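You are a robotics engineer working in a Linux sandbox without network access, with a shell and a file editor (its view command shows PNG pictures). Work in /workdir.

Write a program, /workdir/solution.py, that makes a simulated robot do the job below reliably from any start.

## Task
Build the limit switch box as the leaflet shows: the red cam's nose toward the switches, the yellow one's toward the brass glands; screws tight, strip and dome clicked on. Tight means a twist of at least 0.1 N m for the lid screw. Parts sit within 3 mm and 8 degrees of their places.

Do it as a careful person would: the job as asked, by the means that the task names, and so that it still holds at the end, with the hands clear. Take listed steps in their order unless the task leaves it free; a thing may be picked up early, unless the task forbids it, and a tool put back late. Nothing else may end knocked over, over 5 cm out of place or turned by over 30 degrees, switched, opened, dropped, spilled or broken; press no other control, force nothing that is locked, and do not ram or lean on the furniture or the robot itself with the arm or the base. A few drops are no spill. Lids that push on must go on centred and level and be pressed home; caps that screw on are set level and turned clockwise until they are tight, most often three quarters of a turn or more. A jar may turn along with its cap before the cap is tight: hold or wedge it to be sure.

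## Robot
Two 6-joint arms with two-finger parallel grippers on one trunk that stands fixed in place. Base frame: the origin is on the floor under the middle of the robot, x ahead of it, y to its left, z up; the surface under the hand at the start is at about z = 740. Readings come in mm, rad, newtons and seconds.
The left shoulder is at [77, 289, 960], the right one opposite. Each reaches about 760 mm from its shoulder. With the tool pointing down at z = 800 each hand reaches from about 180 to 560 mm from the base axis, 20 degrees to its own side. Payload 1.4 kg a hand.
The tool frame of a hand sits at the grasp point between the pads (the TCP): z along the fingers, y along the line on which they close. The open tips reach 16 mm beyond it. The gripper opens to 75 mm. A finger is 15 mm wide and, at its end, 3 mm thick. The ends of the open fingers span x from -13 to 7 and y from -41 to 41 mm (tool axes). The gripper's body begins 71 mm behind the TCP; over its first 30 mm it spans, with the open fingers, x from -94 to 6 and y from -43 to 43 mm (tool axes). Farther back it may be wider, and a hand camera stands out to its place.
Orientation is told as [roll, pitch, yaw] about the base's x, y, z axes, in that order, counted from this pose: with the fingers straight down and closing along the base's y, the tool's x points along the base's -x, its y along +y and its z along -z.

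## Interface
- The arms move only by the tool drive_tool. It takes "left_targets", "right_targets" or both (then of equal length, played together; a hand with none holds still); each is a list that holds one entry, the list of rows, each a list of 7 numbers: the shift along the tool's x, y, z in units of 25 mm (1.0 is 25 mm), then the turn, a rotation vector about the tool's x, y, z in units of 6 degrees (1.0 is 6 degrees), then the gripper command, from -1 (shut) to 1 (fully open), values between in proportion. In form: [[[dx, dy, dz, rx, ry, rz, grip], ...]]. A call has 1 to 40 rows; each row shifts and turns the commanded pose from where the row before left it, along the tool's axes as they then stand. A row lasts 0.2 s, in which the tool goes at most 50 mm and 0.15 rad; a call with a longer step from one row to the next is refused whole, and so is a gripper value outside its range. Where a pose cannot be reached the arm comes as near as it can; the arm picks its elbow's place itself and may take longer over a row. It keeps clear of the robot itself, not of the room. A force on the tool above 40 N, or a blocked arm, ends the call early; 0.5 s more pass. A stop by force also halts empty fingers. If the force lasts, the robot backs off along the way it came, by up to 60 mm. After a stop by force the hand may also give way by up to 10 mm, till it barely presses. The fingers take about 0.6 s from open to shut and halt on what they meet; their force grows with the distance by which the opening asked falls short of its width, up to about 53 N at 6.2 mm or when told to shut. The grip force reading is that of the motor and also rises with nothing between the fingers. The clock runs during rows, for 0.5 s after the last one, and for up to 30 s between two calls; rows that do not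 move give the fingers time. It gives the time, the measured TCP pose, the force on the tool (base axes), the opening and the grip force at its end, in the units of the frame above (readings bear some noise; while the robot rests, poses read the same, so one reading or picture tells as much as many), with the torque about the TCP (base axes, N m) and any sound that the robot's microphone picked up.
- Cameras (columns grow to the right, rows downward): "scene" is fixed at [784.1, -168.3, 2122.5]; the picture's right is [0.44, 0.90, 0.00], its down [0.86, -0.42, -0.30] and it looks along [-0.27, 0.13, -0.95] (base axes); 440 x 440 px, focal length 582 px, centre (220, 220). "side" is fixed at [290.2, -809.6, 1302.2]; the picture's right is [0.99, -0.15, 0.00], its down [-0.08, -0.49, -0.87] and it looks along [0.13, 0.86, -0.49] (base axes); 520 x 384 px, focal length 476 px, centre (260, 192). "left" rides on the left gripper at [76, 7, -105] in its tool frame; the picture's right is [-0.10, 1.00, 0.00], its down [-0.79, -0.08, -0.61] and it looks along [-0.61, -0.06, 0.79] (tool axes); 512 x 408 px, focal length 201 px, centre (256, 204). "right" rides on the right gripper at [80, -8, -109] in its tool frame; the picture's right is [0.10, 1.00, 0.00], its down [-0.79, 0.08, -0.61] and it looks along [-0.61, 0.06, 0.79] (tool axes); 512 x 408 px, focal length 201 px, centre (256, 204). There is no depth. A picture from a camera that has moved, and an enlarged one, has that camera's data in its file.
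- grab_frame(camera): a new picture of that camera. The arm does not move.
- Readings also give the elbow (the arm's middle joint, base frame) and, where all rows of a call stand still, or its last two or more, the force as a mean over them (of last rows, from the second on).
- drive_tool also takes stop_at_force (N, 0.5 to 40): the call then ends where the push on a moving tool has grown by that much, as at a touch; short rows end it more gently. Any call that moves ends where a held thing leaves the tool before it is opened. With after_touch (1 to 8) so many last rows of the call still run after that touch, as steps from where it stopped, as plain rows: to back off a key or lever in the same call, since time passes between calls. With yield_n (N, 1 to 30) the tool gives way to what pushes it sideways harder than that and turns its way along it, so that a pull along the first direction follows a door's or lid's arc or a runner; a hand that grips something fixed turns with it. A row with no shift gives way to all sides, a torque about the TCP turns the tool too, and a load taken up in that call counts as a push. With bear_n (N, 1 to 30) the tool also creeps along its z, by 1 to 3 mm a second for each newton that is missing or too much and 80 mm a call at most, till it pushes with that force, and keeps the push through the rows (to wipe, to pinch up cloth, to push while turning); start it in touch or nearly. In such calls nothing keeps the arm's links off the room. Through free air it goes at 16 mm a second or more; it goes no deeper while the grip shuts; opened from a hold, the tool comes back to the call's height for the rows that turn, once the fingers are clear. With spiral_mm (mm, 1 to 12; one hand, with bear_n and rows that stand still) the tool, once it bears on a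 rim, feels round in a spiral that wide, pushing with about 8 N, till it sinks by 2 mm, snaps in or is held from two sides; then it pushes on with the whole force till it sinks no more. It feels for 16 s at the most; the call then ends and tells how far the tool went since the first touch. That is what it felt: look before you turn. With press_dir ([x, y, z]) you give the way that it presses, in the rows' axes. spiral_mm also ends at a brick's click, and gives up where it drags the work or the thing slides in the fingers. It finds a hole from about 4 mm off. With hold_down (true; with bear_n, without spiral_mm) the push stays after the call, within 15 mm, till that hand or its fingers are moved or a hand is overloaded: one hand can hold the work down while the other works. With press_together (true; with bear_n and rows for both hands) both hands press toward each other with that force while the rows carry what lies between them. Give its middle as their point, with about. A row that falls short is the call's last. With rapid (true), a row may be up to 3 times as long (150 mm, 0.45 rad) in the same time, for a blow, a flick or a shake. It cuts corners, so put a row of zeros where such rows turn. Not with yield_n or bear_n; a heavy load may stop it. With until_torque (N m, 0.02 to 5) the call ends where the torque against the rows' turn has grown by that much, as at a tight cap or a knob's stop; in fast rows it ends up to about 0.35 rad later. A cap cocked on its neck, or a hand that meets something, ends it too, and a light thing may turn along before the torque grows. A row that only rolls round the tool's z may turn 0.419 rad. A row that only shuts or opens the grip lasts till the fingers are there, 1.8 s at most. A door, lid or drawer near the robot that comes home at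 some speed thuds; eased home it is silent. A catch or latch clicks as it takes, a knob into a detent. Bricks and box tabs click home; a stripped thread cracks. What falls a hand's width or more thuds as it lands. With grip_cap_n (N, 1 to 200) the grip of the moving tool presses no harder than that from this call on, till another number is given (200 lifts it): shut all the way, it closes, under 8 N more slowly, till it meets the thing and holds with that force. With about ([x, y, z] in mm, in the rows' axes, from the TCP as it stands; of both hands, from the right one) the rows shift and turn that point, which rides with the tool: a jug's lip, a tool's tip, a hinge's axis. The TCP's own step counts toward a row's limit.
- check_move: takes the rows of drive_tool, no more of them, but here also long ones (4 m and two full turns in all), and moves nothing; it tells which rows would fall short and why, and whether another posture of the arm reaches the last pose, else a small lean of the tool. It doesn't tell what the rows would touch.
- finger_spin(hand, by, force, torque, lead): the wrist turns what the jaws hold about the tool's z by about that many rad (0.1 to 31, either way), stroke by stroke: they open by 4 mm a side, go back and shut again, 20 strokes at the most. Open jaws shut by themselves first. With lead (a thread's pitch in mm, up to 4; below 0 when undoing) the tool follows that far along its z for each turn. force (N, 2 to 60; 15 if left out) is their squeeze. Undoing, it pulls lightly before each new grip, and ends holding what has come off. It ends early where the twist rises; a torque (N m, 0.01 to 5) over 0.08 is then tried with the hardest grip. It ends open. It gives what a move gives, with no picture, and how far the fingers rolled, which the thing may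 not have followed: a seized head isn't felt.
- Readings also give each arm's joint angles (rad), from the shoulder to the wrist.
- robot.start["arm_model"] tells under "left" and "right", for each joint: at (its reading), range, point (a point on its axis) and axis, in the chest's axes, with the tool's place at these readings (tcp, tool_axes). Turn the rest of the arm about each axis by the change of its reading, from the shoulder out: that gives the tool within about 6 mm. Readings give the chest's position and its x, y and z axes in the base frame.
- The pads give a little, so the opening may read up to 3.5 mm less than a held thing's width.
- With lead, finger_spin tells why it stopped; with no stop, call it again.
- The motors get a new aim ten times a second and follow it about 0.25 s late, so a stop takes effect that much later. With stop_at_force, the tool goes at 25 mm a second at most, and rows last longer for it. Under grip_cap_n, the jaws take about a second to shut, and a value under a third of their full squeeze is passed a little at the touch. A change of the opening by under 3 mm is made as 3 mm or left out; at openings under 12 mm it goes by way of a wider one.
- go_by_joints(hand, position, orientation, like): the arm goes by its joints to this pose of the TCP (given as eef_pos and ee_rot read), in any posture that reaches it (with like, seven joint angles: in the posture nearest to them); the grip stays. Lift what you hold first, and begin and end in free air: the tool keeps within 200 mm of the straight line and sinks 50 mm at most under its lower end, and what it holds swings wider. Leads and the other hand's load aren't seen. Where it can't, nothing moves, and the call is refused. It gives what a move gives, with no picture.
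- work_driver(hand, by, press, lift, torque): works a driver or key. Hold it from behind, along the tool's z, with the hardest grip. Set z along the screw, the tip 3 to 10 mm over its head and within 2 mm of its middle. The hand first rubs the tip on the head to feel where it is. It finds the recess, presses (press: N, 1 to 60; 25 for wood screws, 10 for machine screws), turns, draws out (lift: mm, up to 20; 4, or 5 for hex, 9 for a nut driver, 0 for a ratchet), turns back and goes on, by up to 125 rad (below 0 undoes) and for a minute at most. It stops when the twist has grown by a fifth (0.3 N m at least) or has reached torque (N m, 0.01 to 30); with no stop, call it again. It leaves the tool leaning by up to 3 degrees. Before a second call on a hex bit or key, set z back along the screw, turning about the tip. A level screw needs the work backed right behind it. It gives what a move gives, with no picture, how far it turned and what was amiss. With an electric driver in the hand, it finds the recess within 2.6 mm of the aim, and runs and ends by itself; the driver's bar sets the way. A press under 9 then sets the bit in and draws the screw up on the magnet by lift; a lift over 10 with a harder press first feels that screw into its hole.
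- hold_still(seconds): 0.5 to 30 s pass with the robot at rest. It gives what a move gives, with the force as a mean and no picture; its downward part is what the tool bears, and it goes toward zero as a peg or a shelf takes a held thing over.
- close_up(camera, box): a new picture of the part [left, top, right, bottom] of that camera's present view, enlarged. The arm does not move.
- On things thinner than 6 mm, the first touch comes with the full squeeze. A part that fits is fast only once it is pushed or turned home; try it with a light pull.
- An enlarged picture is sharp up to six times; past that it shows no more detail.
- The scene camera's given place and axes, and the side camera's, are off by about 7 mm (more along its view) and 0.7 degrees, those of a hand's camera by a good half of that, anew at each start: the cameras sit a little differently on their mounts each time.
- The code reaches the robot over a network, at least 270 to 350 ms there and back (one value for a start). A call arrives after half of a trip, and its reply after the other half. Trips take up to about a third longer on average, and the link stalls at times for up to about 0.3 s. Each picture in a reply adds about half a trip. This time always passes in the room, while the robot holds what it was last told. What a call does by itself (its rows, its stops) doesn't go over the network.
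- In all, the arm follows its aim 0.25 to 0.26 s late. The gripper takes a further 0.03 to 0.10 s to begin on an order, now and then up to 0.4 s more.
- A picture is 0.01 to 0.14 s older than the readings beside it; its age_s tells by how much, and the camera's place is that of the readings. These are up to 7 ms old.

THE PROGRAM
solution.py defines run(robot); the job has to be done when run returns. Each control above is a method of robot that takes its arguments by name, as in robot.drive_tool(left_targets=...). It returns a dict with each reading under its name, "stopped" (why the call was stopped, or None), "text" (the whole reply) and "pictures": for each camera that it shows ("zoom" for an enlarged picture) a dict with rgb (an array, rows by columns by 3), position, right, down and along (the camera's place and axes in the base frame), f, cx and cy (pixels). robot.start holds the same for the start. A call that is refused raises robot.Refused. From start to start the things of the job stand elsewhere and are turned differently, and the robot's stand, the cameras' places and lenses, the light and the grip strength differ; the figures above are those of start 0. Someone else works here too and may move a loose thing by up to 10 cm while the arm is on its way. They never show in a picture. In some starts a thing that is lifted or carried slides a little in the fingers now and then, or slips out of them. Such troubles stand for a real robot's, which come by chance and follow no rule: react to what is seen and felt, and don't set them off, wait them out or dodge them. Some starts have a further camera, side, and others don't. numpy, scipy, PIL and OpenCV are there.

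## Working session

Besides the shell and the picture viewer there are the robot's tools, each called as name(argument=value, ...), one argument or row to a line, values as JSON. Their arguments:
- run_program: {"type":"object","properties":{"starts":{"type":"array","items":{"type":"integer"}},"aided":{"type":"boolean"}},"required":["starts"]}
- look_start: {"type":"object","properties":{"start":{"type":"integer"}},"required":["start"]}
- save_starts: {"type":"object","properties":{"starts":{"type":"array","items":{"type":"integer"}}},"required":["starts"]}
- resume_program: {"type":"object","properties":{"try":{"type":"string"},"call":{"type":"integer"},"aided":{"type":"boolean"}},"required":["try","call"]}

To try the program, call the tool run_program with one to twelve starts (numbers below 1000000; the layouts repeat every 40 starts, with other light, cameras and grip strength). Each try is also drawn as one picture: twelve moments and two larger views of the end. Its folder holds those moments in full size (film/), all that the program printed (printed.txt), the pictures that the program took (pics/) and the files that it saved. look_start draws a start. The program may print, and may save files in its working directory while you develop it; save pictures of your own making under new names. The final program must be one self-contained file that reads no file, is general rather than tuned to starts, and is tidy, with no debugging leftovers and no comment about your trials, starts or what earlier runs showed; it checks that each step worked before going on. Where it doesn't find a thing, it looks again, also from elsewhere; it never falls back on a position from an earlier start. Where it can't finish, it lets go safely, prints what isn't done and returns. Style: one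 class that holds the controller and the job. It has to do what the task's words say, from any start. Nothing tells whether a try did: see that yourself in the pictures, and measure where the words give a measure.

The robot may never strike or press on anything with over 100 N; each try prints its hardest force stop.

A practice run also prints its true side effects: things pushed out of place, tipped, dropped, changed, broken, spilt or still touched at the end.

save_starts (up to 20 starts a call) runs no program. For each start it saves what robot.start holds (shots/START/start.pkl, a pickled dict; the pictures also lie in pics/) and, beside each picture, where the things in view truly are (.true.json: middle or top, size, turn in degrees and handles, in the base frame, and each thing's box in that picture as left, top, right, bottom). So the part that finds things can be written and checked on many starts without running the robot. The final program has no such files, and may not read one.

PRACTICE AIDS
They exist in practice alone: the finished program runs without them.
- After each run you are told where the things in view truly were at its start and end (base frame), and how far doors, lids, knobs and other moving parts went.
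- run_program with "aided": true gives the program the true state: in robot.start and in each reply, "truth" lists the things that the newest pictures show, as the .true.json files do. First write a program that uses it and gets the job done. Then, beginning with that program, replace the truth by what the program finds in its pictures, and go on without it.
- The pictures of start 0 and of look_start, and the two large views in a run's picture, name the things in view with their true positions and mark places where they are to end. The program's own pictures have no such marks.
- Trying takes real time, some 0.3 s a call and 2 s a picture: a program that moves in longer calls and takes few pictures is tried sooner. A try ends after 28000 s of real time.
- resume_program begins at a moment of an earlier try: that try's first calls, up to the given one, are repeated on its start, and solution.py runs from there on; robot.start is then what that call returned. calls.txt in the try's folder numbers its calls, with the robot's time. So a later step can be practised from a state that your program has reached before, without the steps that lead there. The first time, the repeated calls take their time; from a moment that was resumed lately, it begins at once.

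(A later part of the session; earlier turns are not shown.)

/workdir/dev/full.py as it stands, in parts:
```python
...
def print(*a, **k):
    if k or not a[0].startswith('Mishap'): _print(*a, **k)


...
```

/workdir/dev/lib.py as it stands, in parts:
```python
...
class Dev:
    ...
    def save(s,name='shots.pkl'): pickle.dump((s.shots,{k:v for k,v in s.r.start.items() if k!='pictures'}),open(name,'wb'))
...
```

```bash
cd /workdir; cat src/f_robot.py
```

```text
class Assembler:
    """Builds the limit switch box with both arms, guided by the cameras on the hands."""

    def __init__(self, robot):
        self.robot, self.now = robot, robot.start
        chest, pictures = np.array(robot.start['chest position']), robot.start['pictures']
        self.arms = {hand: arm_geometry(robot.start['arm_model'][hand], chest) for hand in HANDS}
        self.lens = {hand: make_view(pictures[hand], camera_pose(pictures[hand])) for hand in HANDS}
        self.tints = {hand: table_tint(self.lens[hand]) for hand in HANDS}
        self.stated_mount = {hand: inverse(self.read(hand)) @ self.lens[hand]['camera'] for hand in HANDS}
        self.mount = dict(self.stated_mount)    # each camera's pose in the frame of its fingers
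        self.aim = {hand: self.joints(hand) for hand in HANDS}  # where the joints are meant to be
        self.lead = dict.fromkeys(HANDS, np.zeros(6))           # how far beyond that the motors were told to go
        self.trim = dict.fromkeys(HANDS, np.zeros(6))           # the part of it that makes up for friction
        self.opening = dict.fromkeys(HANDS, WIDE)
        self.things = {}                        # by name: kind, pose X, and whether it is part of the box yet
        self.load = None                        # what is carried: its hand, name, pose G in the hand and more
        self.unseen = ANYTHING                  # room that may hold things not yet found
        self.edge = None                        # of the table
        self.sightings = []                     # of the base, to learn the arms' errors from
        self.stations = {hand: [PARKED] for hand in HANDS}      # the postures of these sightings
        self.parked = set()
        self.berth = GUARD                      # what the robot's own guard has been found to keep between the arms
        self.tried = set()                      # parts that a hand has gone for
        self.mishaps = []                       # hands, and the poses at which they ran into trouble
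        self.sound = None                       # the last one heard
        self.dice = np.random.default_rng(0)

    # ------------------------------------------------------------ moving

    def read(self, hand):
        """The tool's pose as the motors read it."""
        roll, pitch, yaw = np.degrees(self.now[f'{hand}_ee_rot'])
        return pose(rot_z(yaw) @ rot_y(pitch) @ rot_x(roll) @ DOWN, self.now[f'{hand}_eef_pos'])

    def joints(self, hand):
        return backward(self.arms[hand], self.read(hand))[0]

    def tool(self, hand):
        """Where the tool truly is."""
        return true_pose(self.arms[hand], self.read(hand))

    def width(self, hand):
        return self.now[f'{hand}_grip_width']

    def held(self, hand):
        return self.load if self.load and self.load['hand'] == hand else None

    def listen(self, reply):
        self.sound = [self.sound, *re.findall('snap|pop|click', reply['text'].partition('heard:')[2])][-1]
        return reply

    def burden(self, hand):
        return KINDS[self.load['kind']]['weight'] if self.held(hand) else 0.0

    def strain(self, hand):
        """The force on a hand, beyond the weight of its load."""
        return np.linalg.norm(self.now[f'{hand}_ft_force'] + self.burden(hand) * UP)

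    def drive(self, hand, q, press=0.0, **options):
        """Drives through rows of motor angles, bearing the load and pressing down by so many N."""
        arm, load = self.arms[hand], self.held(hand)
        leads = self.trim[hand] + (self.burden(hand) - press) * wind_up(arm, q)
        ramp = np.linspace(self.lead[hand], leads[0], int(np.abs(leads[0] - self.lead[hand]).max() / 0.015 + 1.7))
        path = forward(arm, np.vstack([self.aim[hand] + ramp, q + leads]))[0]
        rows = [np.round([*(step[:3, 3] / 25), *(np.degrees(rotvec(step)) / 6), self.opening[hand] / 37.5 - 1], 5).tolist()
                for step in inverse(path[:-1]) @ path[1:]]
        self.parked.discard(hand)
        for first in range(0, len(rows), 40):
            self.now = self.listen(self.robot.drive_tool(**{f'{hand}_targets': [rows[first:first + 40]]}, **options))
            fell_short = re.search(r'out of reach\D*(\d+)', self.now['text'])
            cut_short = self.now['stopped'] or fell_short
            if cut_short:
                break
        self.aim[hand] = self.joints(hand) if cut_short else q[-1]
        done = min(first + int(fell_short[1]), len(rows)) if fell_short else len(rows)
        self.lead[hand] = np.vstack([ramp, leads])[done] * (not self.now['stopped'])
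        if 'meet the other arm' in self.now['text']:
            self.berth += max(self.arms_apart(hand, self.aim[hand][None])[0], 5)
        emptied = 'left the tool' in self.now['text']
        if load:
            self.things[load['name']]['X'] = self.tool(hand) @ load['G']
            self.move_box(self.things['base']['X'])
            if emptied or self.width(hand) < 0.4 * load['width']:
                self.load = None
                raise RuntimeError(f"the {load['name']} slipped out of the fingers")
        if cut_short and not (emptied and np.abs(self.aim[hand] - q[-1]).max() < 0.04):
            raise RuntimeError(f'the {hand} arm was stopped on its way')

    def glide(self, hand, goal, pace=10.0, sway=0.0, calm=0):
        """Moves the aim in a straight line, by pace mm a row and circling by sway mm.

        In calm rows more the circling dies away, which leaves each joint in the middle of its play.
        """
        arm = self.arms[hand]
        here = true_pose(arm, forward(arm, self.aim[hand])[0])
        step = gap(here, goal)
        count = int(size(step, 200) / pace) + 1
        path = np.array([nudged(here, step * min((k + 1) / count, 1)) for k in range(count + calm + 1)])
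        radii = np.r_[np.full(count, sway), 2 * 0.85 ** np.arange(calm), 0]
        self.drive(hand, motor_joints(arm, shifted(path, circling(radii)))[0])

    def reach(self, hand, goal, within=1.5, pace=10.0):
        """Glides through free air, and comes to rest at the goal."""
        for _ in range(3):
            self.glide(hand, goal, pace, calm=9)
            miss = size(gap(self.tool(hand), goal), 40)
            if miss > within and self.strain(hand) > 11:
                break
            trim = self.trim[hand] + 0.8 * (self.aim[hand] - self.joints(hand))
            self.trim[hand] = trim / max(np.abs(trim).max() / 0.06, 1)
            if miss < within:
                return
        self.note('miss', gap(self.tool(hand), goal) * [1, 1, 1, 57, 57, 57], self.aim[hand], self.aim[hand] - self.joints(hand), self.now[f'{hand}_ft_force'])
        if miss > 6.5:
            raise RuntimeError(f'the {hand} hand did not get where it should')

    def set_grip(self, hand, opening, **options):
        self.opening[hand] = min(opening, WIDE)
        self.stand_still(hand, 2, **options)
        if self.now['stopped']:
            self.stand_still(hand, 3)

    def stand_still(self, hand, count, **options):
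        self.drive(hand, np.tile(self.aim[hand], (count, 1)), **options)

    def press(self, hand, force):
        """Pushes straight down with this force, from where the tool stands."""
        q = self.joints(hand)
        self.aim[hand], self.lead[hand], self.trim[hand] = q, self.lead[hand] + self.aim[hand] - q, np.zeros(6)
        self.stand_still(hand, 3, press=force)

    def rub(self, hand, middle, radius):
        """Presses lightly, and spirals out from this pose of the tool and back."""
        path = shifted(np.tile(middle, (20, 1, 1)), circling(np.interp(range(20), [0, 3, 8, 18, 19], [1, 1, radius, 0.8, 0])))
        self.drive(hand, motor_joints(self.arms[hand], path)[0], press=2.0)

    def obstacles(self, but=()):
        if self.load:
            but = [*but, *(self.fitted() if self.load['name'] == 'base' else [self.load['name']])]
        return [(thing['X'], KINDS[thing['kind']]['blocks']) for name, thing in self.things.items() if name not in but]

    def arm_balls(self, hand, q, own):
        """Balls round hand and arm at these motor angles: as they truly lie, and as the robot's own guard sees them."""
        X, links = link_balls(self.arms[hand], np.array([q + joint_errors(self.arms[hand], q), q]))
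        return np.concatenate([carried(X, own), links], -2)

    def with_load(self, hand, balls):
        load = self.held(hand)
        return np.vstack([carried(load['G'], filling(KINDS[load['kind']]['blocks'])), balls]) if load else balls

    def room(self, hand, q, own=None, but=()):
        """The arm's clearance at rows of motor angles.

        With own, the hand's balls for work among the things, only what has been seen counts.
        """
        if len(q) > BATCH:
            return np.concatenate([self.room(hand, half, own, but) for half in np.array_split(q, 2)])
        fixed = TRUNK
        if own is None:
            own, fixed = self.with_load(hand, hand_balls(self.width(hand))), np.vstack([TRUNK, self.unseen])
        true, guarded = self.arm_balls(hand, q, own)
        body = true[:, len(own) - len(GRIPPER):len(own) - 3]
        return np.min([clearance(true[:, :-1], [(np.eye(4), fixed), *self.obstacles(but)]),
                       clearance(guarded[:, :-1], [(np.eye(4), GUARDED)], 0), between(body, true[:, -7:]) + 25], 0)

    def arms_apart(self, hand, q):
        """The clearance between an arm at rows of motor angles and the other arm as it stands."""
        other = HANDS[hand == 'left']
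        balls = [self.arm_balls(arm, angles, self.with_load(arm, rough_hand(self.width(arm))))
                 for arm, angles in ((hand, q), (other, self.joints(other)[None]))]
        return between(*balls).min(0) - self.berth

    def route(self, hand, goal):
        """Motor angles that lead clear of everything to the goal, close together; or None."""
        arm, ends = self.arms[hand], np.array([self.aim[hand], goal])
        places = forward(arm, ends)[0][:, :3, 3]
        needs = [(measure, measure(hand, ends)) for measure in (self.room, self.arms_apart)]

        def length(step):
            return np.linalg.norm(step * [500, 500, 400, 250, 200, 130], axis=-1)

        def line(a, b, pitch):
            return np.linspace(a, b, int(length(b - a) / pitch) + 2)

        def spare(q):
            away = np.linalg.norm(forward(arm, q)[0][:, None, :3, 3] - places, axis=-1)
            return np.min([measure(hand, q) - np.minimum((rooms - 2 + 0.2 * away).min(1), MARGIN)
                           for measure, rooms in needs], 0)

        raised = np.array([motor_joints(arm, shifted(true_pose(arm, forward(arm, end)[0]), lift * UP))[0]
                           for lift in (30, 70, 120, 180) for end in ends])
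        back = np.vstack([ends + lean * np.array([0, -1, 0.2, 0.8, 0, 0]) for lean in (0.15, 0.35, 0.6)])
        folded = np.array([(turn, lean, 1.5 - 0.5 * lean, 1.2 - 0.5 * lean, 0, end[5] / 2) for end in ends
                           for turn in np.linspace(*ends[:, 0], 3) for lean in (0, -0.3)])
        for strays in (0, 40, 150, 250):
            lifted = np.vstack([raised, back, folded[:strays]])
            share = self.dice.uniform(0, 1, (strays, 1))
            a, b = lifted[self.dice.integers(len(lifted), size=(2, strays))]
            nodes = np.vstack([lifted, a + share * (b - a) + self.dice.normal(0, 0.2, (strays, 6))])
            nodes = np.clip(nodes, arm['limits'][:, 0] + 0.06, arm['limits'][:, 1] - 0.06)
            nodes = nodes[(nodes[:, 2] > arm['bend'] + 0.35) & (spare(nodes) > 0)]
            way = shortest_way(np.vstack([ends, nodes]), length, lambda a, b: spare(line(a, b, 14)).min() > 0)
            if way is not None:
                return np.vstack([line(a, b, 7)[:-1] for a, b in zip(way, way[1:])] + [goal])
        return None

    def travel(self, hand, goal):
        """Goes to these motor angles, the slower the nearer to things. Tells whether there was a way."""
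        self.park(HANDS[hand == 'left'])
        return self.follow(hand, self.route(hand, goal))

    def go_to(self, hand, goal, alone=True):
        """Goes to this pose of the tool. Unless it is to work alone, the other arm stays where it is."""
        q, slack = motor_joints(self.arms[hand], goal)
        if slack < -0.03 or not (self.travel(hand, q) if alone else self.follow(hand, self.route(hand, q))):
            self.mishaps.append((hand, goal))
            raise RuntimeError(f'the {hand} arm found no way')

    def follow(self, hand, way):
        if way is None:
            return False
        X = forward(self.arms[hand], way)[0]
        steps = np.array([gap(a, b) for a, b in zip(X, X[1:])])
        pace = np.clip(self.room(hand, way[1:]), 10, 28 if self.held(hand) else 36)
        rows = np.cumsum(np.r_[0, np.maximum(np.linalg.norm(steps[:, :3], axis=1),
                                             np.linalg.norm(steps[:, 3:], axis=1) * 280) / pace + 1e-6])
        marks = np.linspace(0, rows[-1], int(rows[-1]) + 2)[1:]
        self.trim[hand] = np.zeros(6)
        self.drive(hand, np.array([np.interp(marks, rows, angles) for angles in way.T]).T)
        if np.abs(self.aim[hand] - self.joints(hand)).max() > 0.09 and self.strain(hand) < 4:
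            self.note('RESYNC', hand, self.aim[hand] - self.joints(hand), self.now[f'{hand}_ft_force'])
            self.aim[hand] = self.joints(hand)
        return True

    def park(self, hand):
        """Takes an idle arm out to its own side."""
        if hand not in self.parked:
            goal = PARKED * [1 if hand == 'left' else -1, 1, 1, 1, 1, 1]
            if not self.follow(hand, self.route(hand, goal)):
                raise RuntimeError(f'no way to park the {hand} arm')
            self.parked.add(hand)
            self.berth = GUARD
```

```bash
cd /workdir; cat > /tmp/m2.py <<'E'
import sys
from PIL import Image, ImageDraw
d=sys.argv[1]; cols=int(sys.argv[2]); S=int(sys.argv[3]); ns=sys.argv[4:]
import glob
fs=[]
for n in ns:
    if '-' in n:
        a,b=map(int,n.split('-')); fs+=[f for f in sorted(glob.glob(f'/workdir/runs/{d}/pics/*.png'),key=lambda f:int(f.split('/')[-1].split('_')[0])) if a<=int(f.split('/')[-1].split('_')[0])<=b]
    else: fs+=glob.glob(f'/workdir/runs/{d}/pics/{int(n):03d}_*.png')
rows=(len(fs)+cols-1)//cols
M=Image.new('RGB',(S*cols,S*rows))
for k,f in enumerate(fs):
    i=Image.open(f).convert('RGB'); s=S/max(i.size); i=i.resize((int(i.width*s),int(i.height*s)),Image.LANCZOS)
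    M.paste(i,((k%cols)*S,(k//cols)*S)); ImageDraw.Draw(M).text(((k%cols)*S+3,(k//cols)*S+3),f.split('/')[-1],fill=(255,0,255))
M.save('/tmp/m.png'); print(len(fs))
E
python3 /tmp/m2.py 049_start169 5 300 554-610
```

```text
24
```

View /tmp/m.png

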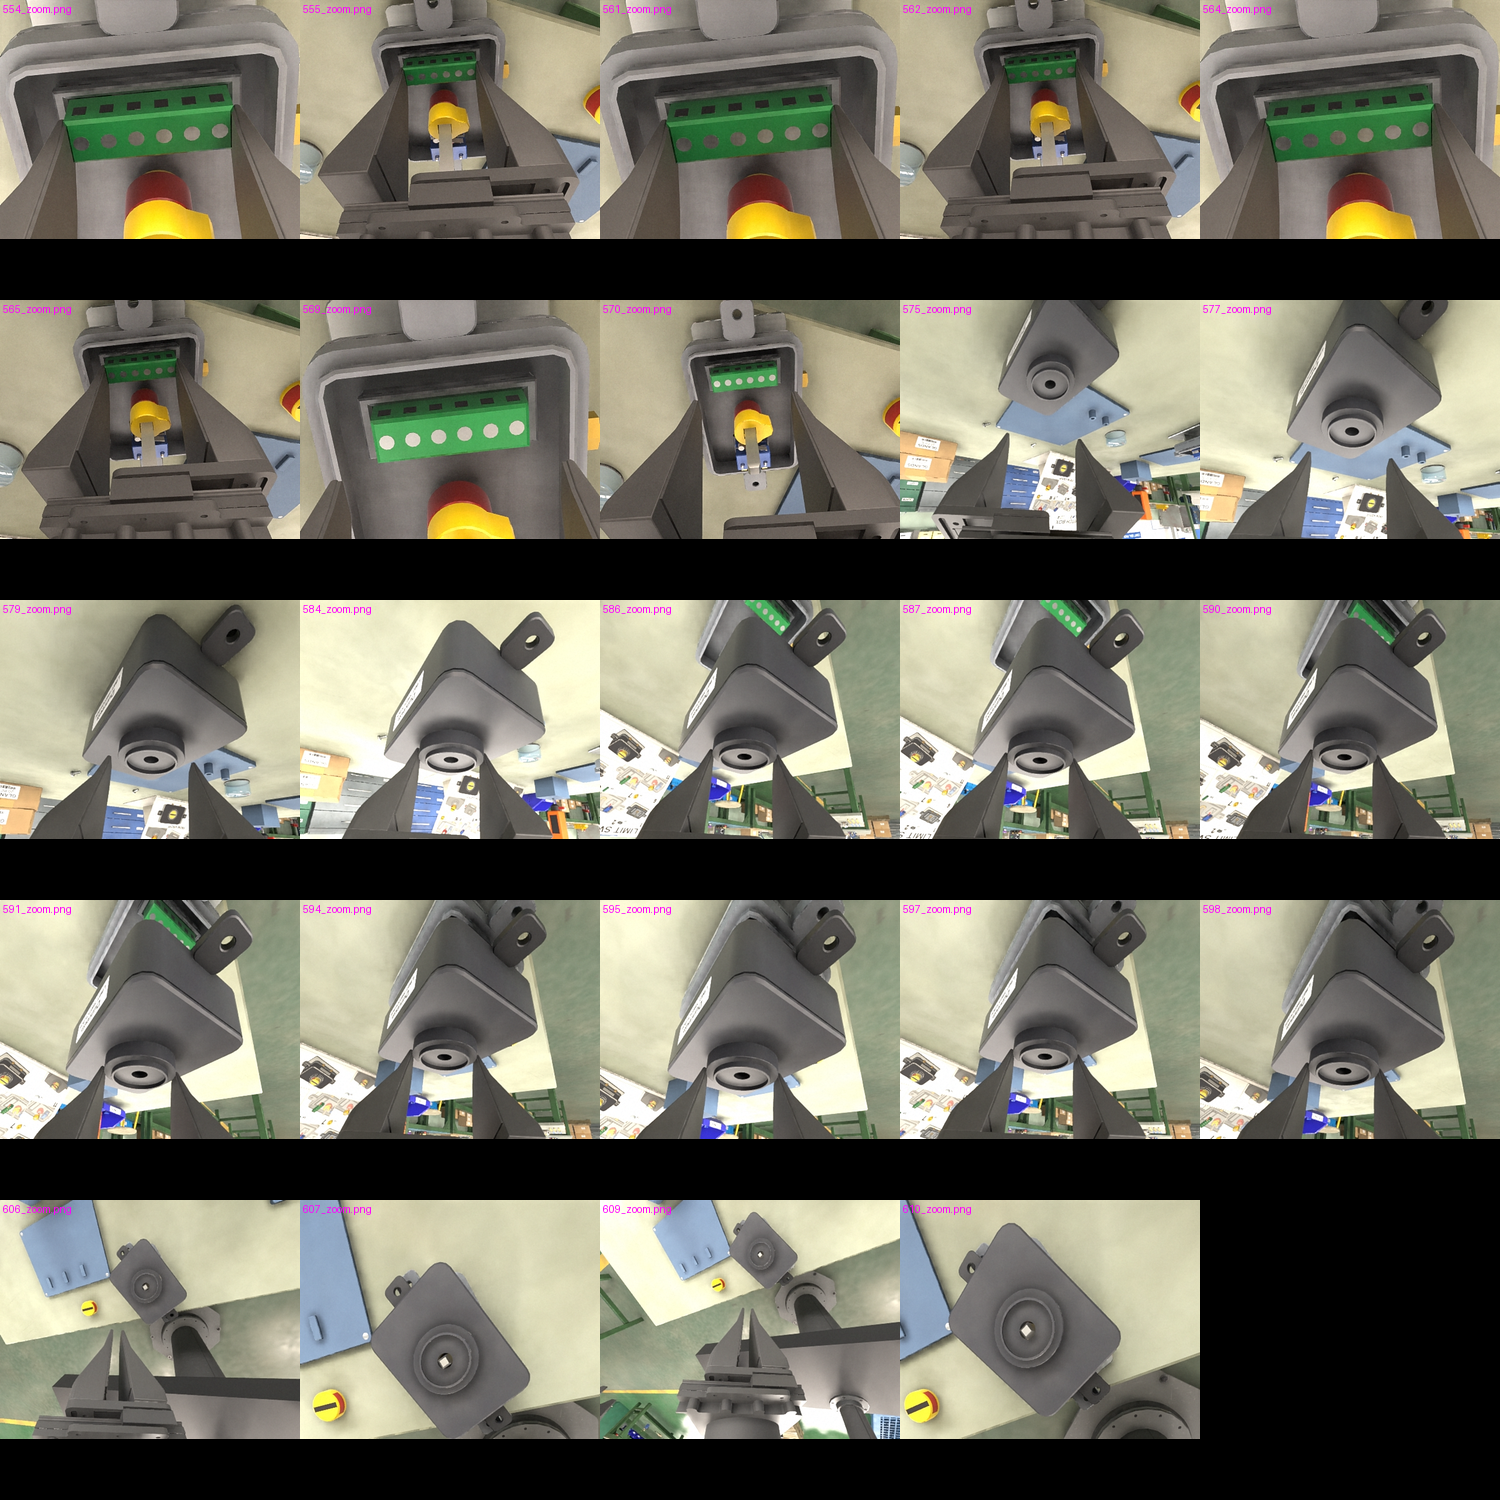

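```bash
cd /workdir; cat src/g_sight.py src/h_survey.py; sed -n 1,180p src/i_plan.py
```

```text
    # ------------------------------------------------------------ looking

    def look(self, hand, point, radius):
        """An enlarged picture of what lies within radius of the point."""
        lens = dict(self.lens[hand], camera=self.tool(hand) @ self.mount[hand])
        across = swing(UP, point - lens['camera'][:3, 3])
        pixels = project(lens, point + np.c_[ring(radius, n=8), np.zeros(8)] @ across.T)
        frame = np.array(lens['rgb'].shape[1::-1])
        half = frame / 2 * np.clip((np.ptp(pixels, axis=0) / frame).max(), 1 / 6, 1)
        middle = np.clip((pixels.min(0) + pixels.max(0)) / 2, half, frame - half)
        box = [int(round(edge)) for edge in np.r_[middle - half, middle + half]]
        picture = self.listen(self.robot.close_up(camera=hand, box=box))['pictures']['zoom']
        read = camera_pose(picture) @ inverse(self.stated_mount[hand])
        tool = true_pose(self.arms[hand], read)
        blockers = np.vstack([fingers_at(round(self.width(hand)))['faces'], prism(rect(52, 60, -44), -100, -62)['faces']])
        view = make_view(picture, tool @ self.mount[hand])
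        view['tint'][:2] = self.tints[hand]
        return dict(view, blockers=apply(tool, blockers), hand=hand, read=read, tool=tool)

    def vantage(self, hands, point, span, wish, but=()):
        """Takes a hand's camera to where it sees the point from span mm away, and tells which hand.

        wish gives a cost to rows of viewing directions and motor angles.
        """
        options = []
        for hand in hands:
            arm, count = self.arms[hand], 700
            outward = np.arctan2(*(point - arm['root'])[1::-1])
            pitch, lean, roll, aside, ahead, far = self.dice.uniform(-1, 1, (6, count))
            R = (axis_turns(2, outward) @ axis_turns(1, pitch - 0.2) @ axis_turns(0, 0.7 * lean)
                 @ axis_turns(2, 1.9 * roll) @ DOWN)
            along = (R @ unit(np.c_[-0.2 + 0.06 * ahead, 0.25 * aside, np.ones(count)])[..., None])[..., 0]
            eyes = point - along * span * (1 + 0.15 * far[:, None])
            q, slack = motor_joints(arm, pose(R, eyes - R @ self.mount[hand][:3, 3]))
            cost = wish(along, q) + 0.1 * np.linalg.norm(q - self.joints(hand), axis=1) + 0.4 * (hand in self.parked)
            best = [k for k in np.argsort(cost) if slack[k] > 0.06][:160]
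            if best:
                sight = np.linspace(eyes[best], point - 15 * along[best], 16, axis=1)
                sight = np.concatenate([sight, np.broadcast_to(np.linspace(10, 5, 16)[:, None], (len(best), 16, 1))], -1)
                free = (self.room(hand, q[best]) > MARGIN) & (
                    clearance(sight, [(np.eye(4), TRUNK), *self.obstacles(but)], 0) > 0)
                options += [(cost[k], hand, q[k]) for k in np.array(best)[free]]
        for _, hand, q in sorted(options, key=lambda option: option[0])[:5]:
            if self.travel(hand, q):
                return hand
        return None

    def facing(self, view, but=()):
        """The view with the known things in it as blockers."""
        eye, faces = view['camera'][:3, 3], [view['blockers'], prism(rect(125, 440, 38), 785, 855)['faces']]
        middle, corner = rays(view, [np.array(view['rgb'].shape[1::-1]) / 2, (0, 0)])
        for other, thing in self.things.items():
            low, high = bounds(KINDS[thing['kind']]['blocks'])
            toward = apply(thing['X'], (low + high) / 2) - eye
            extent = np.degrees(np.linalg.norm(high - low) / 2 / np.linalg.norm(toward))
            if other not in (*but, *PLATES) and angle(toward, middle) < angle(corner, middle) + extent:
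                faces.append(apply(thing['X'], model_of(thing['kind'])['faces']))
        return dict(view, blockers=np.vstack(faces), blurred={})

    # ------------------------------------------------------------ getting to know the arms

    def measure_fingers(self, hand):
        """Finds how the camera sits on the hand, from pictures of the open fingers before the table."""
        views, side = [], 1 if hand == 'left' else -1
        for turn in (0.5, -0.1, -0.6):
            self.travel(hand, np.array([side * turn, 0.15, 1.45, 1.45, 0, -side * turn]))
            view = self.look(hand, apply(self.tool(hand), [-10, 0, 0]), 55)
            views.append(dict(moved_view(view, inverse(view['tool'])), blockers=np.zeros((0, 4, 3))))
        fingers, ray = fingers_at(round(self.width(hand))), -unit(self.mount[hand][:3, 3])
        middle = fingers['point'].mean(0)
        guesses = [pose(at=apply(X, middle) - middle) for depth in range(-20, 21, 5)
                   for X in search(fingers, [pose(at=depth * ray)], views[0], 20, 1)]
        X, score, _ = best_fit(fingers, guesses, views, 5, prior=(np.eye(4), firmness(12, 0.33)))
        self.note('fingers', hand, score, gap(np.eye(4), X))
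        if score > 0.4:
            self.mount[hand] = inverse(X) @ self.mount[hand]
        return score > 0.4

    def sight_base(self, hand, span):
        """Looks at the base from a posture unlike the earlier ones, and fits the arms' errors anew."""
        def wish(along, q):
            novelty = np.min([np.linalg.norm((q - earlier) * [2, 2, 2, 1, 1, 0.6], axis=1) for earlier in stations], 0)
            return 4 * np.maximum(along[:, 2] + 0.7, 0) - np.minimum(novelty, 2)

        base, model, stations = self.things['base'], model_of('base'), self.stations[hand]
        middle = apply(base['X'], 50 * UP)
        if not self.vantage([hand], middle, span, wish, ['base']):
            return False
        reach = 110 if len(stations) < 3 else 45
        stations.append(self.joints(hand))
        view = self.facing(self.look(hand, middle, 90 + reach), ['base'])
        guesses = search(model, [base['X'] @ pose(rot_z(turn)) for turn in (-10, 0, 10)], view, reach, 3)
        if not guesses:
            return False
        X = best_fit(model, guesses, [view], 10, 0.8, hops=3)[0]
        view = self.facing(self.look(hand, apply(X, 50 * UP), 95), ['base'])
        half_turn = pose(rot_z(180))
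        fits = [best_fit(model, [X @ turn], [view], 4, 0.35, hops=4) for turn in (np.eye(4), half_turn)]
        X, score = max((fits[0][0], fits[0][1]), (fits[1][0] @ half_turn, fits[1][1]), key=lambda fit: fit[1])
        self.note('sight', hand, fits[0][1], fits[1][1], gap(base['X'], X))
        if score < 0.4:
            return False
        base['lead'] += fits[0][1] - fits[1][1]
        self.sightings.append((hand, view['read'], inverse(view['tool']) @ X))
        base['X'] = calibrate(self.arms, self.sightings, base['X'])
        return True

    def learn_arms(self, span, count):
        for hand in HANDS[::-1]:
            seen = sum(self.sight_base(hand, span) for _ in range(count))
            if seen < count - 1 and sum(self.sight_base(hand, span) for _ in range(count)) + seen < count - 1:
                raise LookupError(f'the {hand} camera lost sight of the base')

    # ------------------------------------------------------------ finding the things

    def taken(self, places, margin=0, but=PLATES):
        """Which of the places lie within a known thing."""
        return clearance(np.c_[places, np.full(len(places), margin)][:, None], self.obstacles(but), 0) < 0

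    def scan(self, places, span, radius, slope=-1.0):
        """Pictures of the table round each of the places, as cells: view, centre and reach."""
        cells = []
        for place in np.array(places, float):
            hand = self.vantage(HANDS if abs(place[1]) < 200 else [HANDS[int(place[1] < 0)]], place, span,
                                lambda along, q: 3 * np.abs(along[:, 2] - slope), list(self.things))
            if hand:
                cells.append((self.look(hand, place, radius), place, 0.85 * radius))
        return cells

    def scan_table(self, shift=0):
        rows = [[(x + shift / 2, y + shift, TABLE + 8) for x in (255, 435, 615)[::1 - 2 * (k % 2)]]
                for k, y in enumerate(range(540, -541, -180))]
        return self.scan(sum(rows, []), 370, 125)

    def candidates(self, kind_, cells, tries):
        """Likely poses of a kind of thing in these cells, best first."""
        radius, found = model_of(kind_)['radius'], []
        places = [(heat, place, view) for view, *cell in cells for heat, place in leads(kind_, dict(view), *cell)]
        for heat, place, view in sorted(places, key=lambda lead: -lead[0]):
            if len(found) < tries and not self.taken([place - 4 * UP], 6)[0] and all(
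                    np.linalg.norm(place - earlier) > 0.5 * radius for *_, earlier in found):
                view = self.facing(view)
                if in_sight(view, place[None] + 8 * UP)[0]:
                    evidence, X = recognise(kind_, view, place, 0.7 * radius)
                    found.append((evidence + heat, X, place))
        found.sort(key=lambda fit: -fit[0])
        self.note('candidates', kind_, [(round(float(e), 2), p[:2].round()) for e, X, p in found[:5]])
        return [X for merit, X, _ in found if merit > 0.3]

    def inspect(self, name):
        """Looks closely at a thing from two sides, and fits its pose. Tells whether it is what it seemed."""
        thing, views, ways = self.things[name], [], []
        kind_, model = thing['kind'], model_of(thing['kind'])
        beneath = self.fitted() if self.on_box(name) else ['stand'] * (name == 'driver')

        def wish(along, q):
            return 4 * np.abs(along[:, 2] + 0.78) + sum(5 * np.maximum(along @ way - 0.45, 0) for way in ways)

        for _ in range(2):
            middle = apply(thing['X'], model['middle'])
            hand = self.vantage(HANDS, middle, 215 + 1.2 * model['radius'], wish, [name, *beneath])
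            if not hand:
                return False
            views.append(self.facing(self.look(hand, middle, 1.2 * model['radius'] + 18), [name]))
            ways.append(unit(middle - views[-1]['camera'][:3, 3]))
        quality, X, thing['firm'] = identify(kind_, thing['X'], views)
        thing['X'] = unspun(kind_, X, rot_z(np.degrees(np.arctan2(X[1, 2], X[0, 2]))))
        self.note('inspect', name, quality, apply(thing['X'], model['middle']), heading(thing['X']), angle(thing['X'][:3, 2], UP))
        middle = apply(thing['X'], model['middle'])
        return quality > KINDS[kind_]['least'] and not self.taken([middle], but=[name, *PLATES, *beneath])[0]

    def find(self, name, cells):
        """Tries the likely places of a part in these cells. Tells whether it was found."""
        kind_ = STEPS[name]['kind']
        self.things.pop(name, None)
        likely = self.candidates(kind_, cells, 8)
        for X in likely[:3] + likely[:1]:
            self.things[name] = dict(kind=kind_, X=X)
            if self.inspect(name):
                return True
            del self.things[name]
        return False

    def seek(self, name, near=None):
        """Searches anew for a part: round where it was last, then all over the table."""
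        self.things.pop(name, None)
        around = [] if near is None else [[(*near[:2], TABLE + 8)], np.c_[ring(130, *near[:2], 5), np.full(5, TABLE + 8)]]
        if not (any(self.find(name, self.scan(places, 370, 150)) for places in around)
                or any(self.find(name, self.scan_table(shift)) for shift in (0, 70))):
            raise LookupError(f'the {name} was not found')

    def find_large(self, kind_, cells):
        guesses = [X for cell in cells for X in self.candidates(kind_, [cell], 3)[:1]]
        fits = [([judge(kind_, X, [view])[0] for view, *_ in cells], X) for X in guesses]
        self.note('large', kind_, [(np.round(marks, 2), X[:3, 3].round()) for marks, X in fits])
        marks, X = max(fits, key=lambda fit: max(fit[0]) + 0.3 * sum(fit[0]), default=([0], None))
        if max(marks) > 0.6:
            self.things[kind_] = dict(kind=kind_, X=X, lead=0.0)
        return max(marks) > 0.6

    def find_flat(self, kind_, cells):
        score, X = sweep(kind_, [dict(view, blurred={}) for view, *_ in cells], lambda places: self.taken(places, but=()))
        self.note('flat', kind_, score, X[:3, 3], heading(X))
        if score > 0.25:
            self.things[kind_] = dict(kind=kind_, X=X)
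        return score > 0.25

    def locate_base(self):
        """Learns how the cameras sit, finds the base, and roughly learns the errors of the arms on it."""
        for hand in HANDS:
            self.park(hand)
        for hand in HANDS if 'base' not in self.things else ():
            if not any(self.measure_fingers(hand) for _ in range(3)):
                raise LookupError(f'the {hand} camera does not show its fingers')
        if 'base' not in self.things and not any(
                self.find_large('base', self.scan([(x, y + shift, 790) for y in (-130, 130)], 400, 240))
                for x, shift in ((450, 0), (380, 60), (500, -200), (500, 200))):
            raise LookupError('the base was not found')
        self.learn_arms(380, 4)

    def locate_tall_things(self):
        """Finds the driver and the leaflet, so that the arms may come nearer to the table and be known better."""
        cells = []
        for slope, x, shift in ((-0.6, 660, 0), (-0.7, 600, -60), (-0.5, 660, 60), (-0.8, 540, 0), (-0.6, 720, 120)):
            cells += self.scan([(x, y + shift, 860) for y in (330, 80, -200)], 430, 300, slope)
            if (STOOD in self.things or self.find_large(STOOD, cells[-3:])) & (
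                    'leaflet' in self.things or self.find_flat('leaflet', cells)):
                break
        else:
            raise LookupError('the driver or the leaflet was not found')
        self.unseen = LOW_THINGS
        self.learn_arms(260, 3)
        if not any(self.inspect(STOOD) for _ in range(3)):
            raise LookupError('the driver was not found')
        X = self.things.pop(STOOD)['X']
        self.things.update(stand=dict(kind='stand', X=X), driver=dict(kind='driver', X=X @ IN_STAND, firm=firmness(3, 2)))
        if self.things['base']['lead'] < 0:
            self.things['base']['X'] = self.things['base']['X'] @ pose(rot_z(180))

    def locate_parts(self):
        cells = self.scan_table()
        for plate in PLATES:
            if plate not in self.things:
                self.find_flat(plate, cells)
        for name in sorted(STEPS, key=lambda name: -model_of(STEPS[name]['kind'])['radius']):
            self.find(name, cells)
        for name in STEPS:
            if name not in self.things:
                self.seek(name)
        places = [thing['X'][:3, 3] for thing in self.things.values()]
        self.edge = table_edge([self.facing(view) for view, *_ in cells], places)
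        self.note('edge', self.edge[0, 3], heading(self.edge))

    # ------------------------------------------------------------ planning a grip

    def trouble(self, hand, tools, openings, rises, but, press=0, least=0.7):
        """What it costs to work at each tool pose, coming down from the rises above it and pressing by so many N.

        It is infinite where a joint's limit is near, or less than the least room is left.
        """
        arm = self.arms[hand]
        room, slack = np.full(len(tools), FAR), np.where(tools[:, 2, 2] < -0.4, 1.0, 0.0)
        openings = np.broadcast_to(np.round(openings), len(tools))
        for rise, shut_by in [*[(rise, 0) for rise in rises], (rises[0], 8)]:
            left = np.flatnonzero((room > least) & (slack > 0.05))
            q, spare = motor_joints(arm, shifted(tools[left], rise * way_out(tools[left])))
            if press and rise == rises[0]:
                aim = q - press * wind_up(arm, q)
                guard = clearance(self.arm_balls(hand, aim, hand_balls(20))[1], [(np.eye(4), GUARDED)], 0)
                spare = np.where(guard > 0, np.minimum(spare, joint_room(arm, aim) + 0.04), 0)
            slack[left] = np.minimum(slack[left], spare)
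            for opening in set(openings[left]):
                these = (openings[left] == opening) & (spare > 0.05)
                if these.any():
                    gaps = self.room(hand, q[these], hand_balls(opening - shut_by), but)
                    room[left[these]] = np.minimum(room[left[these]], gaps)
        cost = 1.5 * np.maximum(1 - room / 7, 0) ** 2 + 25 * np.maximum(0.3 - slack, 0) ** 2 + 2 * (1 + tools[:, 2, 2])
        cost += 3 * np.maximum(0.7 - room, 0)
        for off in (tools - tool for which, tool in self.mishaps if which == hand):
            cost += 2 * np.exp(-(off[:, :2, 3] ** 2).sum(1) / 60 ** 2 - (off[:, :3, :3] ** 2).sum((1, 2)) / 0.6 ** 2)
        return np.where((room > least) & (slack > 0.05), cost, np.inf)

    def blindness(self, hand, tools, costs, point, but):
        """The costs of these tool poses, raised where the point is hidden from the hand's camera."""
        index = np.flatnonzero(np.isfinite(costs))
        sight = point + ((tools[index] @ self.mount[hand])[:, None, :3, 3] - point) * np.geomspace(0.05, 1, 22)[:, None]
        room = clearance(np.concatenate([sight, 0 * sight[..., :1]], -1), [(np.eye(4), TRUNK), *self.obstacles(but)], 0)
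        return costs + np.bincount(index, np.clip(1.5 - 0.5 * room, 0, 3), len(costs))

    def pick_costs(self, hand, name, X, index, askew=False):
        """For these holds of a part at X: the cost of picking it up, and its twin pose that allows this."""
        kind_ = self.things[name]['kind']
        tools, widths, costs = (column[index] for column in holds(kind_, askew))
        twins = X @ KINDS[kind_]['twins']
        at = (twins[:, None] @ tools).reshape(-1, 4, 4)
        cost = self.trouble(hand, at, np.tile(np.minimum(widths + 11, WIDE), len(twins)), (0, HOVER, 10, 30), [name],
                            least=0.7 - 4.5 * askew)
        cost = self.blindness(hand, shifted(at, 20 * UP), cost, apply(X, model_of(kind_)['middle']), [name, *PLATES])
        cost = cost.reshape(len(twins), -1)
        return cost.min(0) + costs, twins[cost.argmin(0)]

    def seat_costs(self, hand, name, tools, widths):
        """For these holds of a part: the cost of bringing it to its seat, and the twin seat that allows this."""
        step, box = STEPS[name], self.things['base']['X']
        seats = step['seat'] @ KINDS[step['kind']]['twins']
        at = (box @ seats[:, None] @ tools).reshape(-1, 4, 4)
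        level = np.abs(at[:, 2, 1]) < 0.1
        cost = np.full(len(at), np.inf)
        cost[level] = self.trouble(hand, at[level], np.tile(widths + 7, len(seats))[level],
                                   (-2.5 * step['click'], step['clear'] + 30, 8, 20, 40), [name], 20 * step['click'])
        if name in SCREWS:
            mouth = apply(box @ step['seat'], step['entry'] * UP)
            cost = self.blindness(hand, shifted(at, step['entry'] * UP), cost, mouth, [name])
        if name == 'lid':
            eyes = (inverse(box) @ at @ self.mount[hand])[:, :3, 3]
            cost += 3 * np.maximum(1 - distance(KINDS['lid']['blocks'][:1], eyes * [1, 1, 0]) / 45, 0) ** 2
        eye_level = at[:, 2, :3] @ unit(self.mount[hand][:3, 3] - 12 * UP)
        cost += 14 * step['click'] * (1 + at[:, 2, 2]) + 10 * np.maximum(0.65 - eye_level, 0) ** 2
        cost = cost.reshape(len(seats), -1)
        return cost.min(0), seats[cost.argmin(0)]

    def plan_lean(self, hand, name, G):
        """A cost, and the lean in the fingers with which a screw goes best to its seat, give or take 5 degrees."""
        leans = np.arange(-20, 21, 5)
        costs = self.seat_costs(hand, name, inverse(leant(G, leans)), np.full(len(leans), 11))[0]
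        costs = (costs[:-2] + costs[1:-1] + costs[2:]) / 3
        return costs.min(), leans[1 + costs.argmin()]

    def plan_swing(self, hand, G, side):
        """For swinging a screw to this side: a cost, the way out from the lid's boss, and the tool's pose about the head."""
        hold = pose(rot_z(90 - 90 * side) @ DOWN) @ pose(at=-apply(G, HEAD * UP))
        frames = pose(axis_turns(2, np.radians(np.arange(0, 360, 15))))
        costs = self.trouble(hand, self.things['base']['X'] @ frames @ shifted(hold, (40, 0, 112)), 11, (0, 40), SCREWS)
        return costs.min(), frames[costs.argmin()], hold

    def upending_cost(self, hand, name, head=11 * UP):
        """What it costs to swing a screw upright about this place in the fingers, and to bring it to its seat."""
        G = pose(rot_x(180), head + HEAD * UP)
        return self.plan_lean(hand, name, G)[0] + 0.5 * max(self.plan_swing(hand, G, side)[0] for side in BOTH)

    def settled(self, name):
        """A part's pose, raised or lowered till it rests on the table or a plate."""
        X = self.things[name]['X']
        points = apply(X, model_of(self.things[name]['kind'])['point'])
        plates = [(self.things[plate]['X'], KINDS[plate]['blocks']) for plate in PLATES if plate in self.things]
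        shifts = np.arange(-8, 8, 0.25)
        room = clearance(np.c_[points, np.zeros(len(points))] + shifts[:, None, None] * [0, 0, 1, 0], plates)
        return shifted(X, shifts[np.argmax(room > 0.4)] * UP) if room[0] < 0.4 < room[-1] else X

    def plan(self, name, site=None, askew=False):
        """The best next move of a part: to its seat, to a spot where it can be taken better, or away from this site."""
        kind_, X, options = STEPS[name]['kind'], self.settled(name), [dict(cost=np.inf)]
        tools, widths, costs = holds(kind_)
        picks = {hand: self.pick_costs(hand, name, X, slice(None), askew) for hand in HANDS}
        seats = {hand: self.seat_costs(hand, name, tools, widths) for hand in HANDS}
        for hand, (cost, _) in seats.items() if name in SCREWS else ():
            cost += min(0.5 * self.upending_cost(hand, name), 5)
            swings = (np.abs(leaning(inverse(tools))) < 80) & (widths == 11)
            heads = np.round(inverse(tools) @ [0, 0, HEAD, 1], 1)[:, :3] + 0.0
            for head in np.unique(heads[swings], axis=0):
                these = swings & (heads == head).all(1)
                cost[these] = np.minimum(cost[these], 0.5 + self.upending_cost(hand, name, head))

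        def option(hand, k, cost, **goal):
            tool, width, _ = (column[k] for column in holds(kind_, askew))
            twin = inverse(X) @ picks[hand][1][k]
            return dict(cost=cost, hand=hand, tool=tool, width=width, twin=twin, askew=askew, **goal)

        def cheapest(cost, count=60):
            index = np.argsort(cost + self.dice.uniform(0, 1.5, len(cost)))[:count]
            return index[np.isfinite(cost[index])]

        @functools.cache
        def takes(hand, *row):
            """Cheap holds that keep the hand off the table at a pose of the part with this third row."""
            index = cheapest(picks[hand][0], 500)
            balls = carried(KINDS[kind_]['twins'][:, None] @ holds(kind_, askew)[0][index], hand_balls(0))
            return index[(balls @ [*row[:3], -1]).min(-1).max(0) > TABLE - row[3]][:60]

        for hand in HANDS if site is None and not askew else ():
            cost = picks[hand][0] + seats[hand][0]
            options.append(option(hand, cost.argmin(), cost.min(), seat=seats[hand][1][cost.argmin()]))
        gives = {hand: cheapest(seats[hand][0] + costs) for hand in HANDS}
        for put, lying, cost in self.stopovers(name, site):
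            least = min(option['cost'] for option in options)
            ways = {hand: takes(hand, *put[2].round(3)) for hand in HANDS}
            if least < REGRIP + cost or not any(map(len, ways.values())):
                continue
            onward = min([30 + 10 * (1 - abs(lying[2, :3] @ KINDS[kind_]['rests'][0][2])), *(
                (self.pick_costs(hand, name, lying, index)[0] + seats[hand][0][index]).min()
                for hand, index in gives.items() if len(index))])
            for hand, index in ways.items():
                if len(index) and onward < least - REGRIP - cost:
                    put_cost, poses = self.pick_costs(hand, name, put, index, askew)
                    total = 0.5 * (picks[hand][0][index] + put_cost) + onward + REGRIP + cost
                    options.append(option(hand, index[total.argmin()], total.min(), put=poses[total.argmin()]))
        best = min(options, key=lambda option: option['cost'])
        if np.isinf(best['cost']) and askew:
            raise RuntimeError(f'no grip reaches the {name}')
        return best if np.isfinite(best['cost']) else self.plan(name, site, True)

    def stopovers(self, name, site=None):
        """Poses on free spots at which a part could be let go: each with how it will then lie, and a cost."""
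        kind_ = STEPS[name]['kind']
        radius = model_of(kind_)['radius']
        grid = np.array([(x, y, TABLE + 4) for x in range(290, 510, 15) for y in range(-400, 401, 15)], float)
        steps = np.arange(-99.0, 100, 9)
        spot = np.array([(x, y, 0, 0) for x in steps for y in steps if np.hypot(x, y) < radius + 12])
        rims = grid[:, None] + np.c_[ring(radius + 10, n=8), np.zeros(8)]
        on_plate = self.taken(rims.reshape(-1, 3), but=[other for other in self.things if other not in PLATES]).reshape(-1, 8)
        grid[:, 2] = TABLE + 8 * on_plate.all(1)
        free = clearance(np.c_[grid + 3 * UP, 0 * grid[:, 0]][:, None] + spot, self.obstacles([name]), 0) > 0
        free &= ~self.taken(grid + 4 * UP, radius + 22, [name, *PLATES])
        free &= apply(inverse(self.edge), grid)[:, 0] > max(radius, 55)
        if site is not None:
            free &= np.linalg.norm(grid - site[:3, 3], axis=1) > radius + 140
        merit = np.where(free, self.dice.uniform(0, 20, len(grid)) - 0.3 * np.abs(grid[:, 0] - 360), -np.inf)
        spots = []
        for y in (0, 170, -170, 0, 330, -330):
            best = np.argmax(merit - 0.5 * np.abs(grid[:, 1] - y))
            if np.isfinite(merit[best]):
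                spots.append(grid[best])
            merit[np.linalg.norm(grid - grid[best], axis=1) < 60] = -np.inf
        (usual, *others), as_it_is = KINDS[kind_]['rests'], self.things[name]['X'][:3, :3]
        ways, upright = [(usual, usual, 0)], abs(as_it_is[2] @ usual[2])
        if upright < 0.985:
            ways += [(lean @ usual, usual, 3) for turn in (22, -22) for lean in (rot_x(turn), rot_y(turn))]
        ways += [(rest, rest, 5) for rest in others] + [(as_it_is, usual if upright > 0.8 else as_it_is, 15)]
        for (R, rest, cost), spot, turn in itertools.product(ways, spots, range(0, 360, 45)):
            spin = rot_z(turn + self.dice.uniform(0, 45))
            yield *(shifted(resting(kind_, spin @ way, spot), (spot[2] - TABLE + 0.5) * UP) for way in (R, rest)), cost
```

```bash
cd /workdir; ls runs/049_start137/pics | grep png | sed 's/_.*//' | sort -n | tr '\n' ' ' | cut -c1-1100; python3 /tmp/m2.py 049_start137 10 150 300-470
```

```text
000 000 000 000 006 008 011 015 017 020 022 025 027 028 031 032 034 035 039 040 044 045 048 049 052 053 056 057 059 062 066 069 070 072 074 076 077 081 082 085 086 088 089 092 094 097 099 101 103 106 108 110 113 115 117 119 122 124 126 128 132 134 136 139 141 143 146 148 150 153 155 157 160 162 165 167 169 172 174 178 180 182 184 187 189 193 195 197 201 203 205 211 213 225 230 232 234 240 242 243 245 246 248 249 253 254 256 257 259 260 264 265 270 272 274 280 282 283 285 286 288 289 292 293 296 297 301 302 306 308 310 316 319 320 322 323 325 326 329 330 332 333 336 337 339 340 344 345 349 351 353 358 360 361 363 364 367 368 371 372 374 375 377 378 380 381 383 384 386 387 392 393 396 398 400 405 408 422 424 428 430 432 437 439 440 442 443 446 447 451 452 454 455 457 458 460 461 465 466 470 473 475 480 482 483 485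 486 488 489 491 492 495 496 502 503 505 506 510 511 514 516 518 523 525 526 528 529 532 533 535 536 539 540 542 543 547 548 552 555 557 569 570 572 574 579 581 583 591 593 595 606 610 611 613 614 616 617 620 621 623 624 628 629 634 637 639 644 646 658 660 665 667 669 674 676 
74
```

View /tmp/m.png

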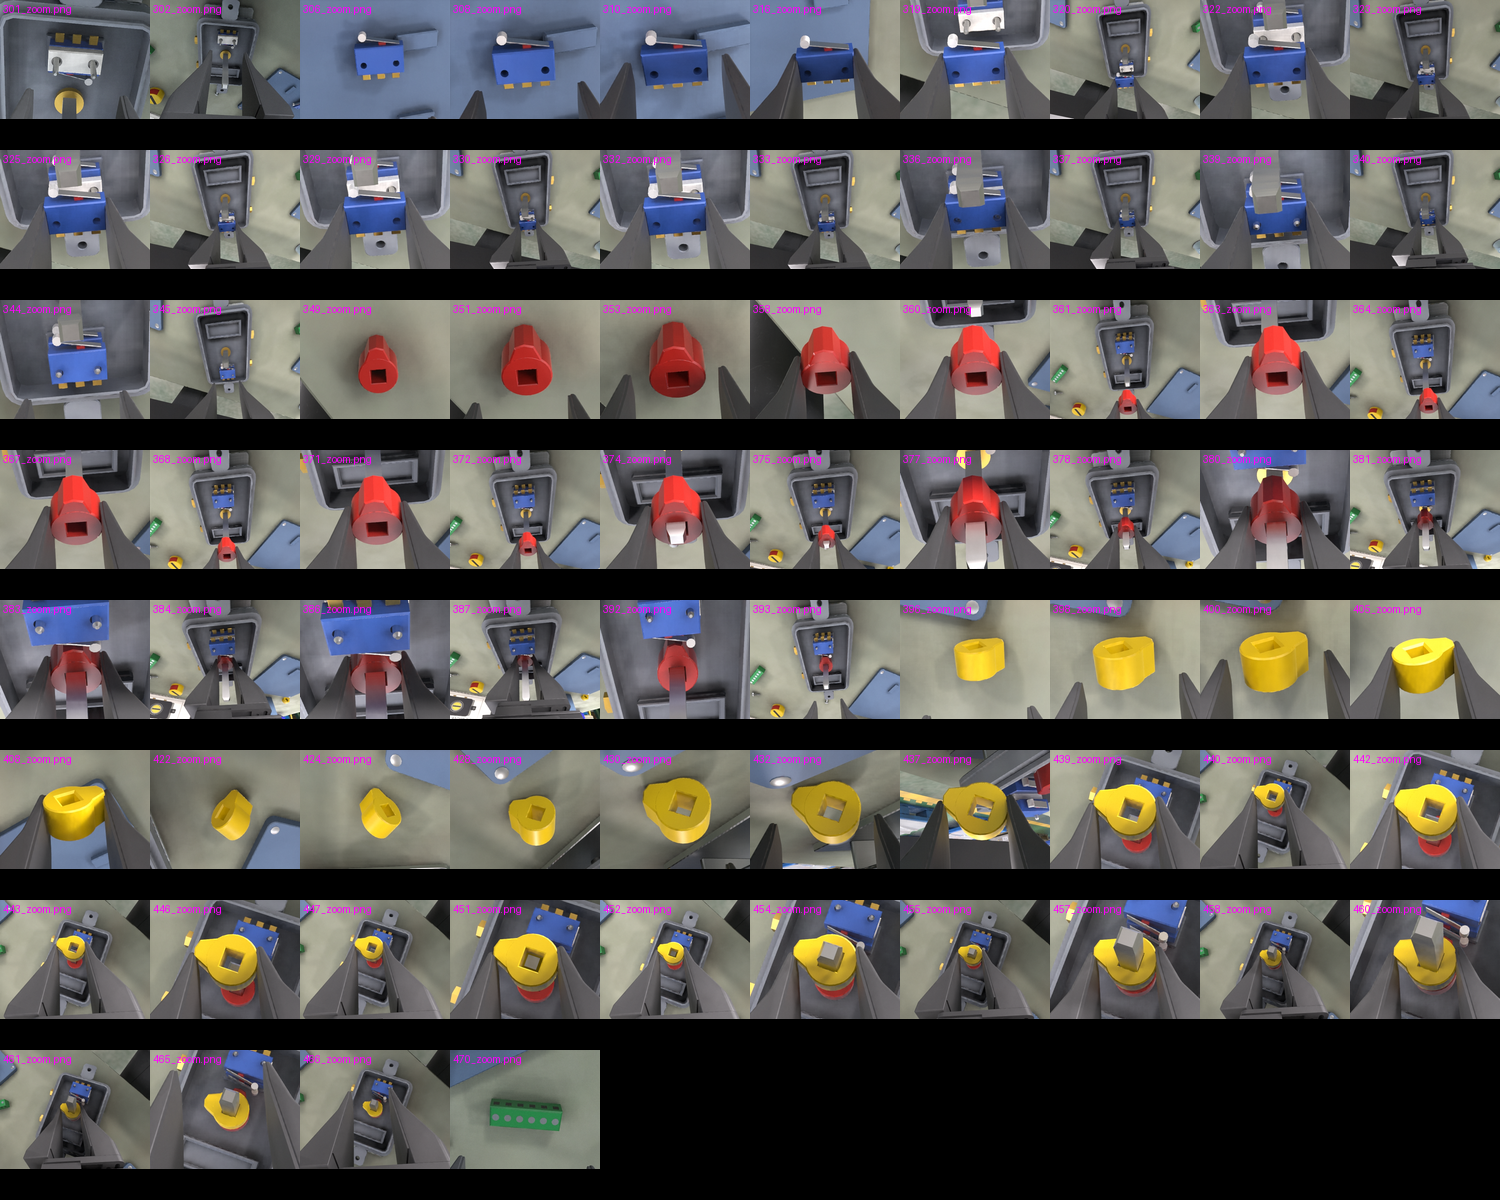

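```bash
cd /workdir; ls runs/049_start137/pics | grep png | sed 's/_.*//' | sort -n | awk '$1>930' | tr '\n' ' '; python3 /tmp/m2.py 049_start137 10 150 505-548 950-1100
```

```text
935 937 938 940 941 943 944 947 948 951 952 954 955 959 960 964 965 969 970 981 982 984 986 988 990 992 995 998 1000 1005 1007 1008 1010 1011 1013 1014 1017 1018 1021 1022 1025 1026 1028 1029 1032 1033 1036 1037 1040 1041 1043 1044 1046 1047 1051 1052 1055 1056 1059 1060 1066 1067 1070 1083 1085 1088 1090 1092 1098 1100 1101 1103 1104 1106 1107 1110 1111 1114 1115 1118 1119 1121 1122 1125 1126 1129 1130 1133 1134 1136 1137 1140 1141 1144 1145 1148 1149 1155 1156 1159 1172 1174 1177 1180 1182 1187 1189 1190 1192 1193 1195 1196 1199 1200 1203 1204 1208 1209 1211 1212 1214 1215 1218 1219 1222 1223 1226 1227 1229 1230 1232 1233 1236 1237 1240 1241 1244 1245 1250 1251 1254 1268 1270 1273 1275 1277 1282 1284 1285 1287 1288 1290 1291 1294 1295 1298 1299 1302 1303 1305 1306 1308 1309 1311 1312 1315 1316 1319 1320 1323 1324 1326 1327 1329 1330 1332 1334 1337 1338 1341 1342 1345 1346 1351 1352 1355 1368 1370 1373 1376 1378 1383 1386 1387 1391 1392 1394 1395 1397 1398 1400 1401 1404 1405 1408 1409 1412 1413 1415 1416 1419 1420 1423 1424 1427 1428 1430 1431 1434 1435 1438 1439 1442 1443 1447 83
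```

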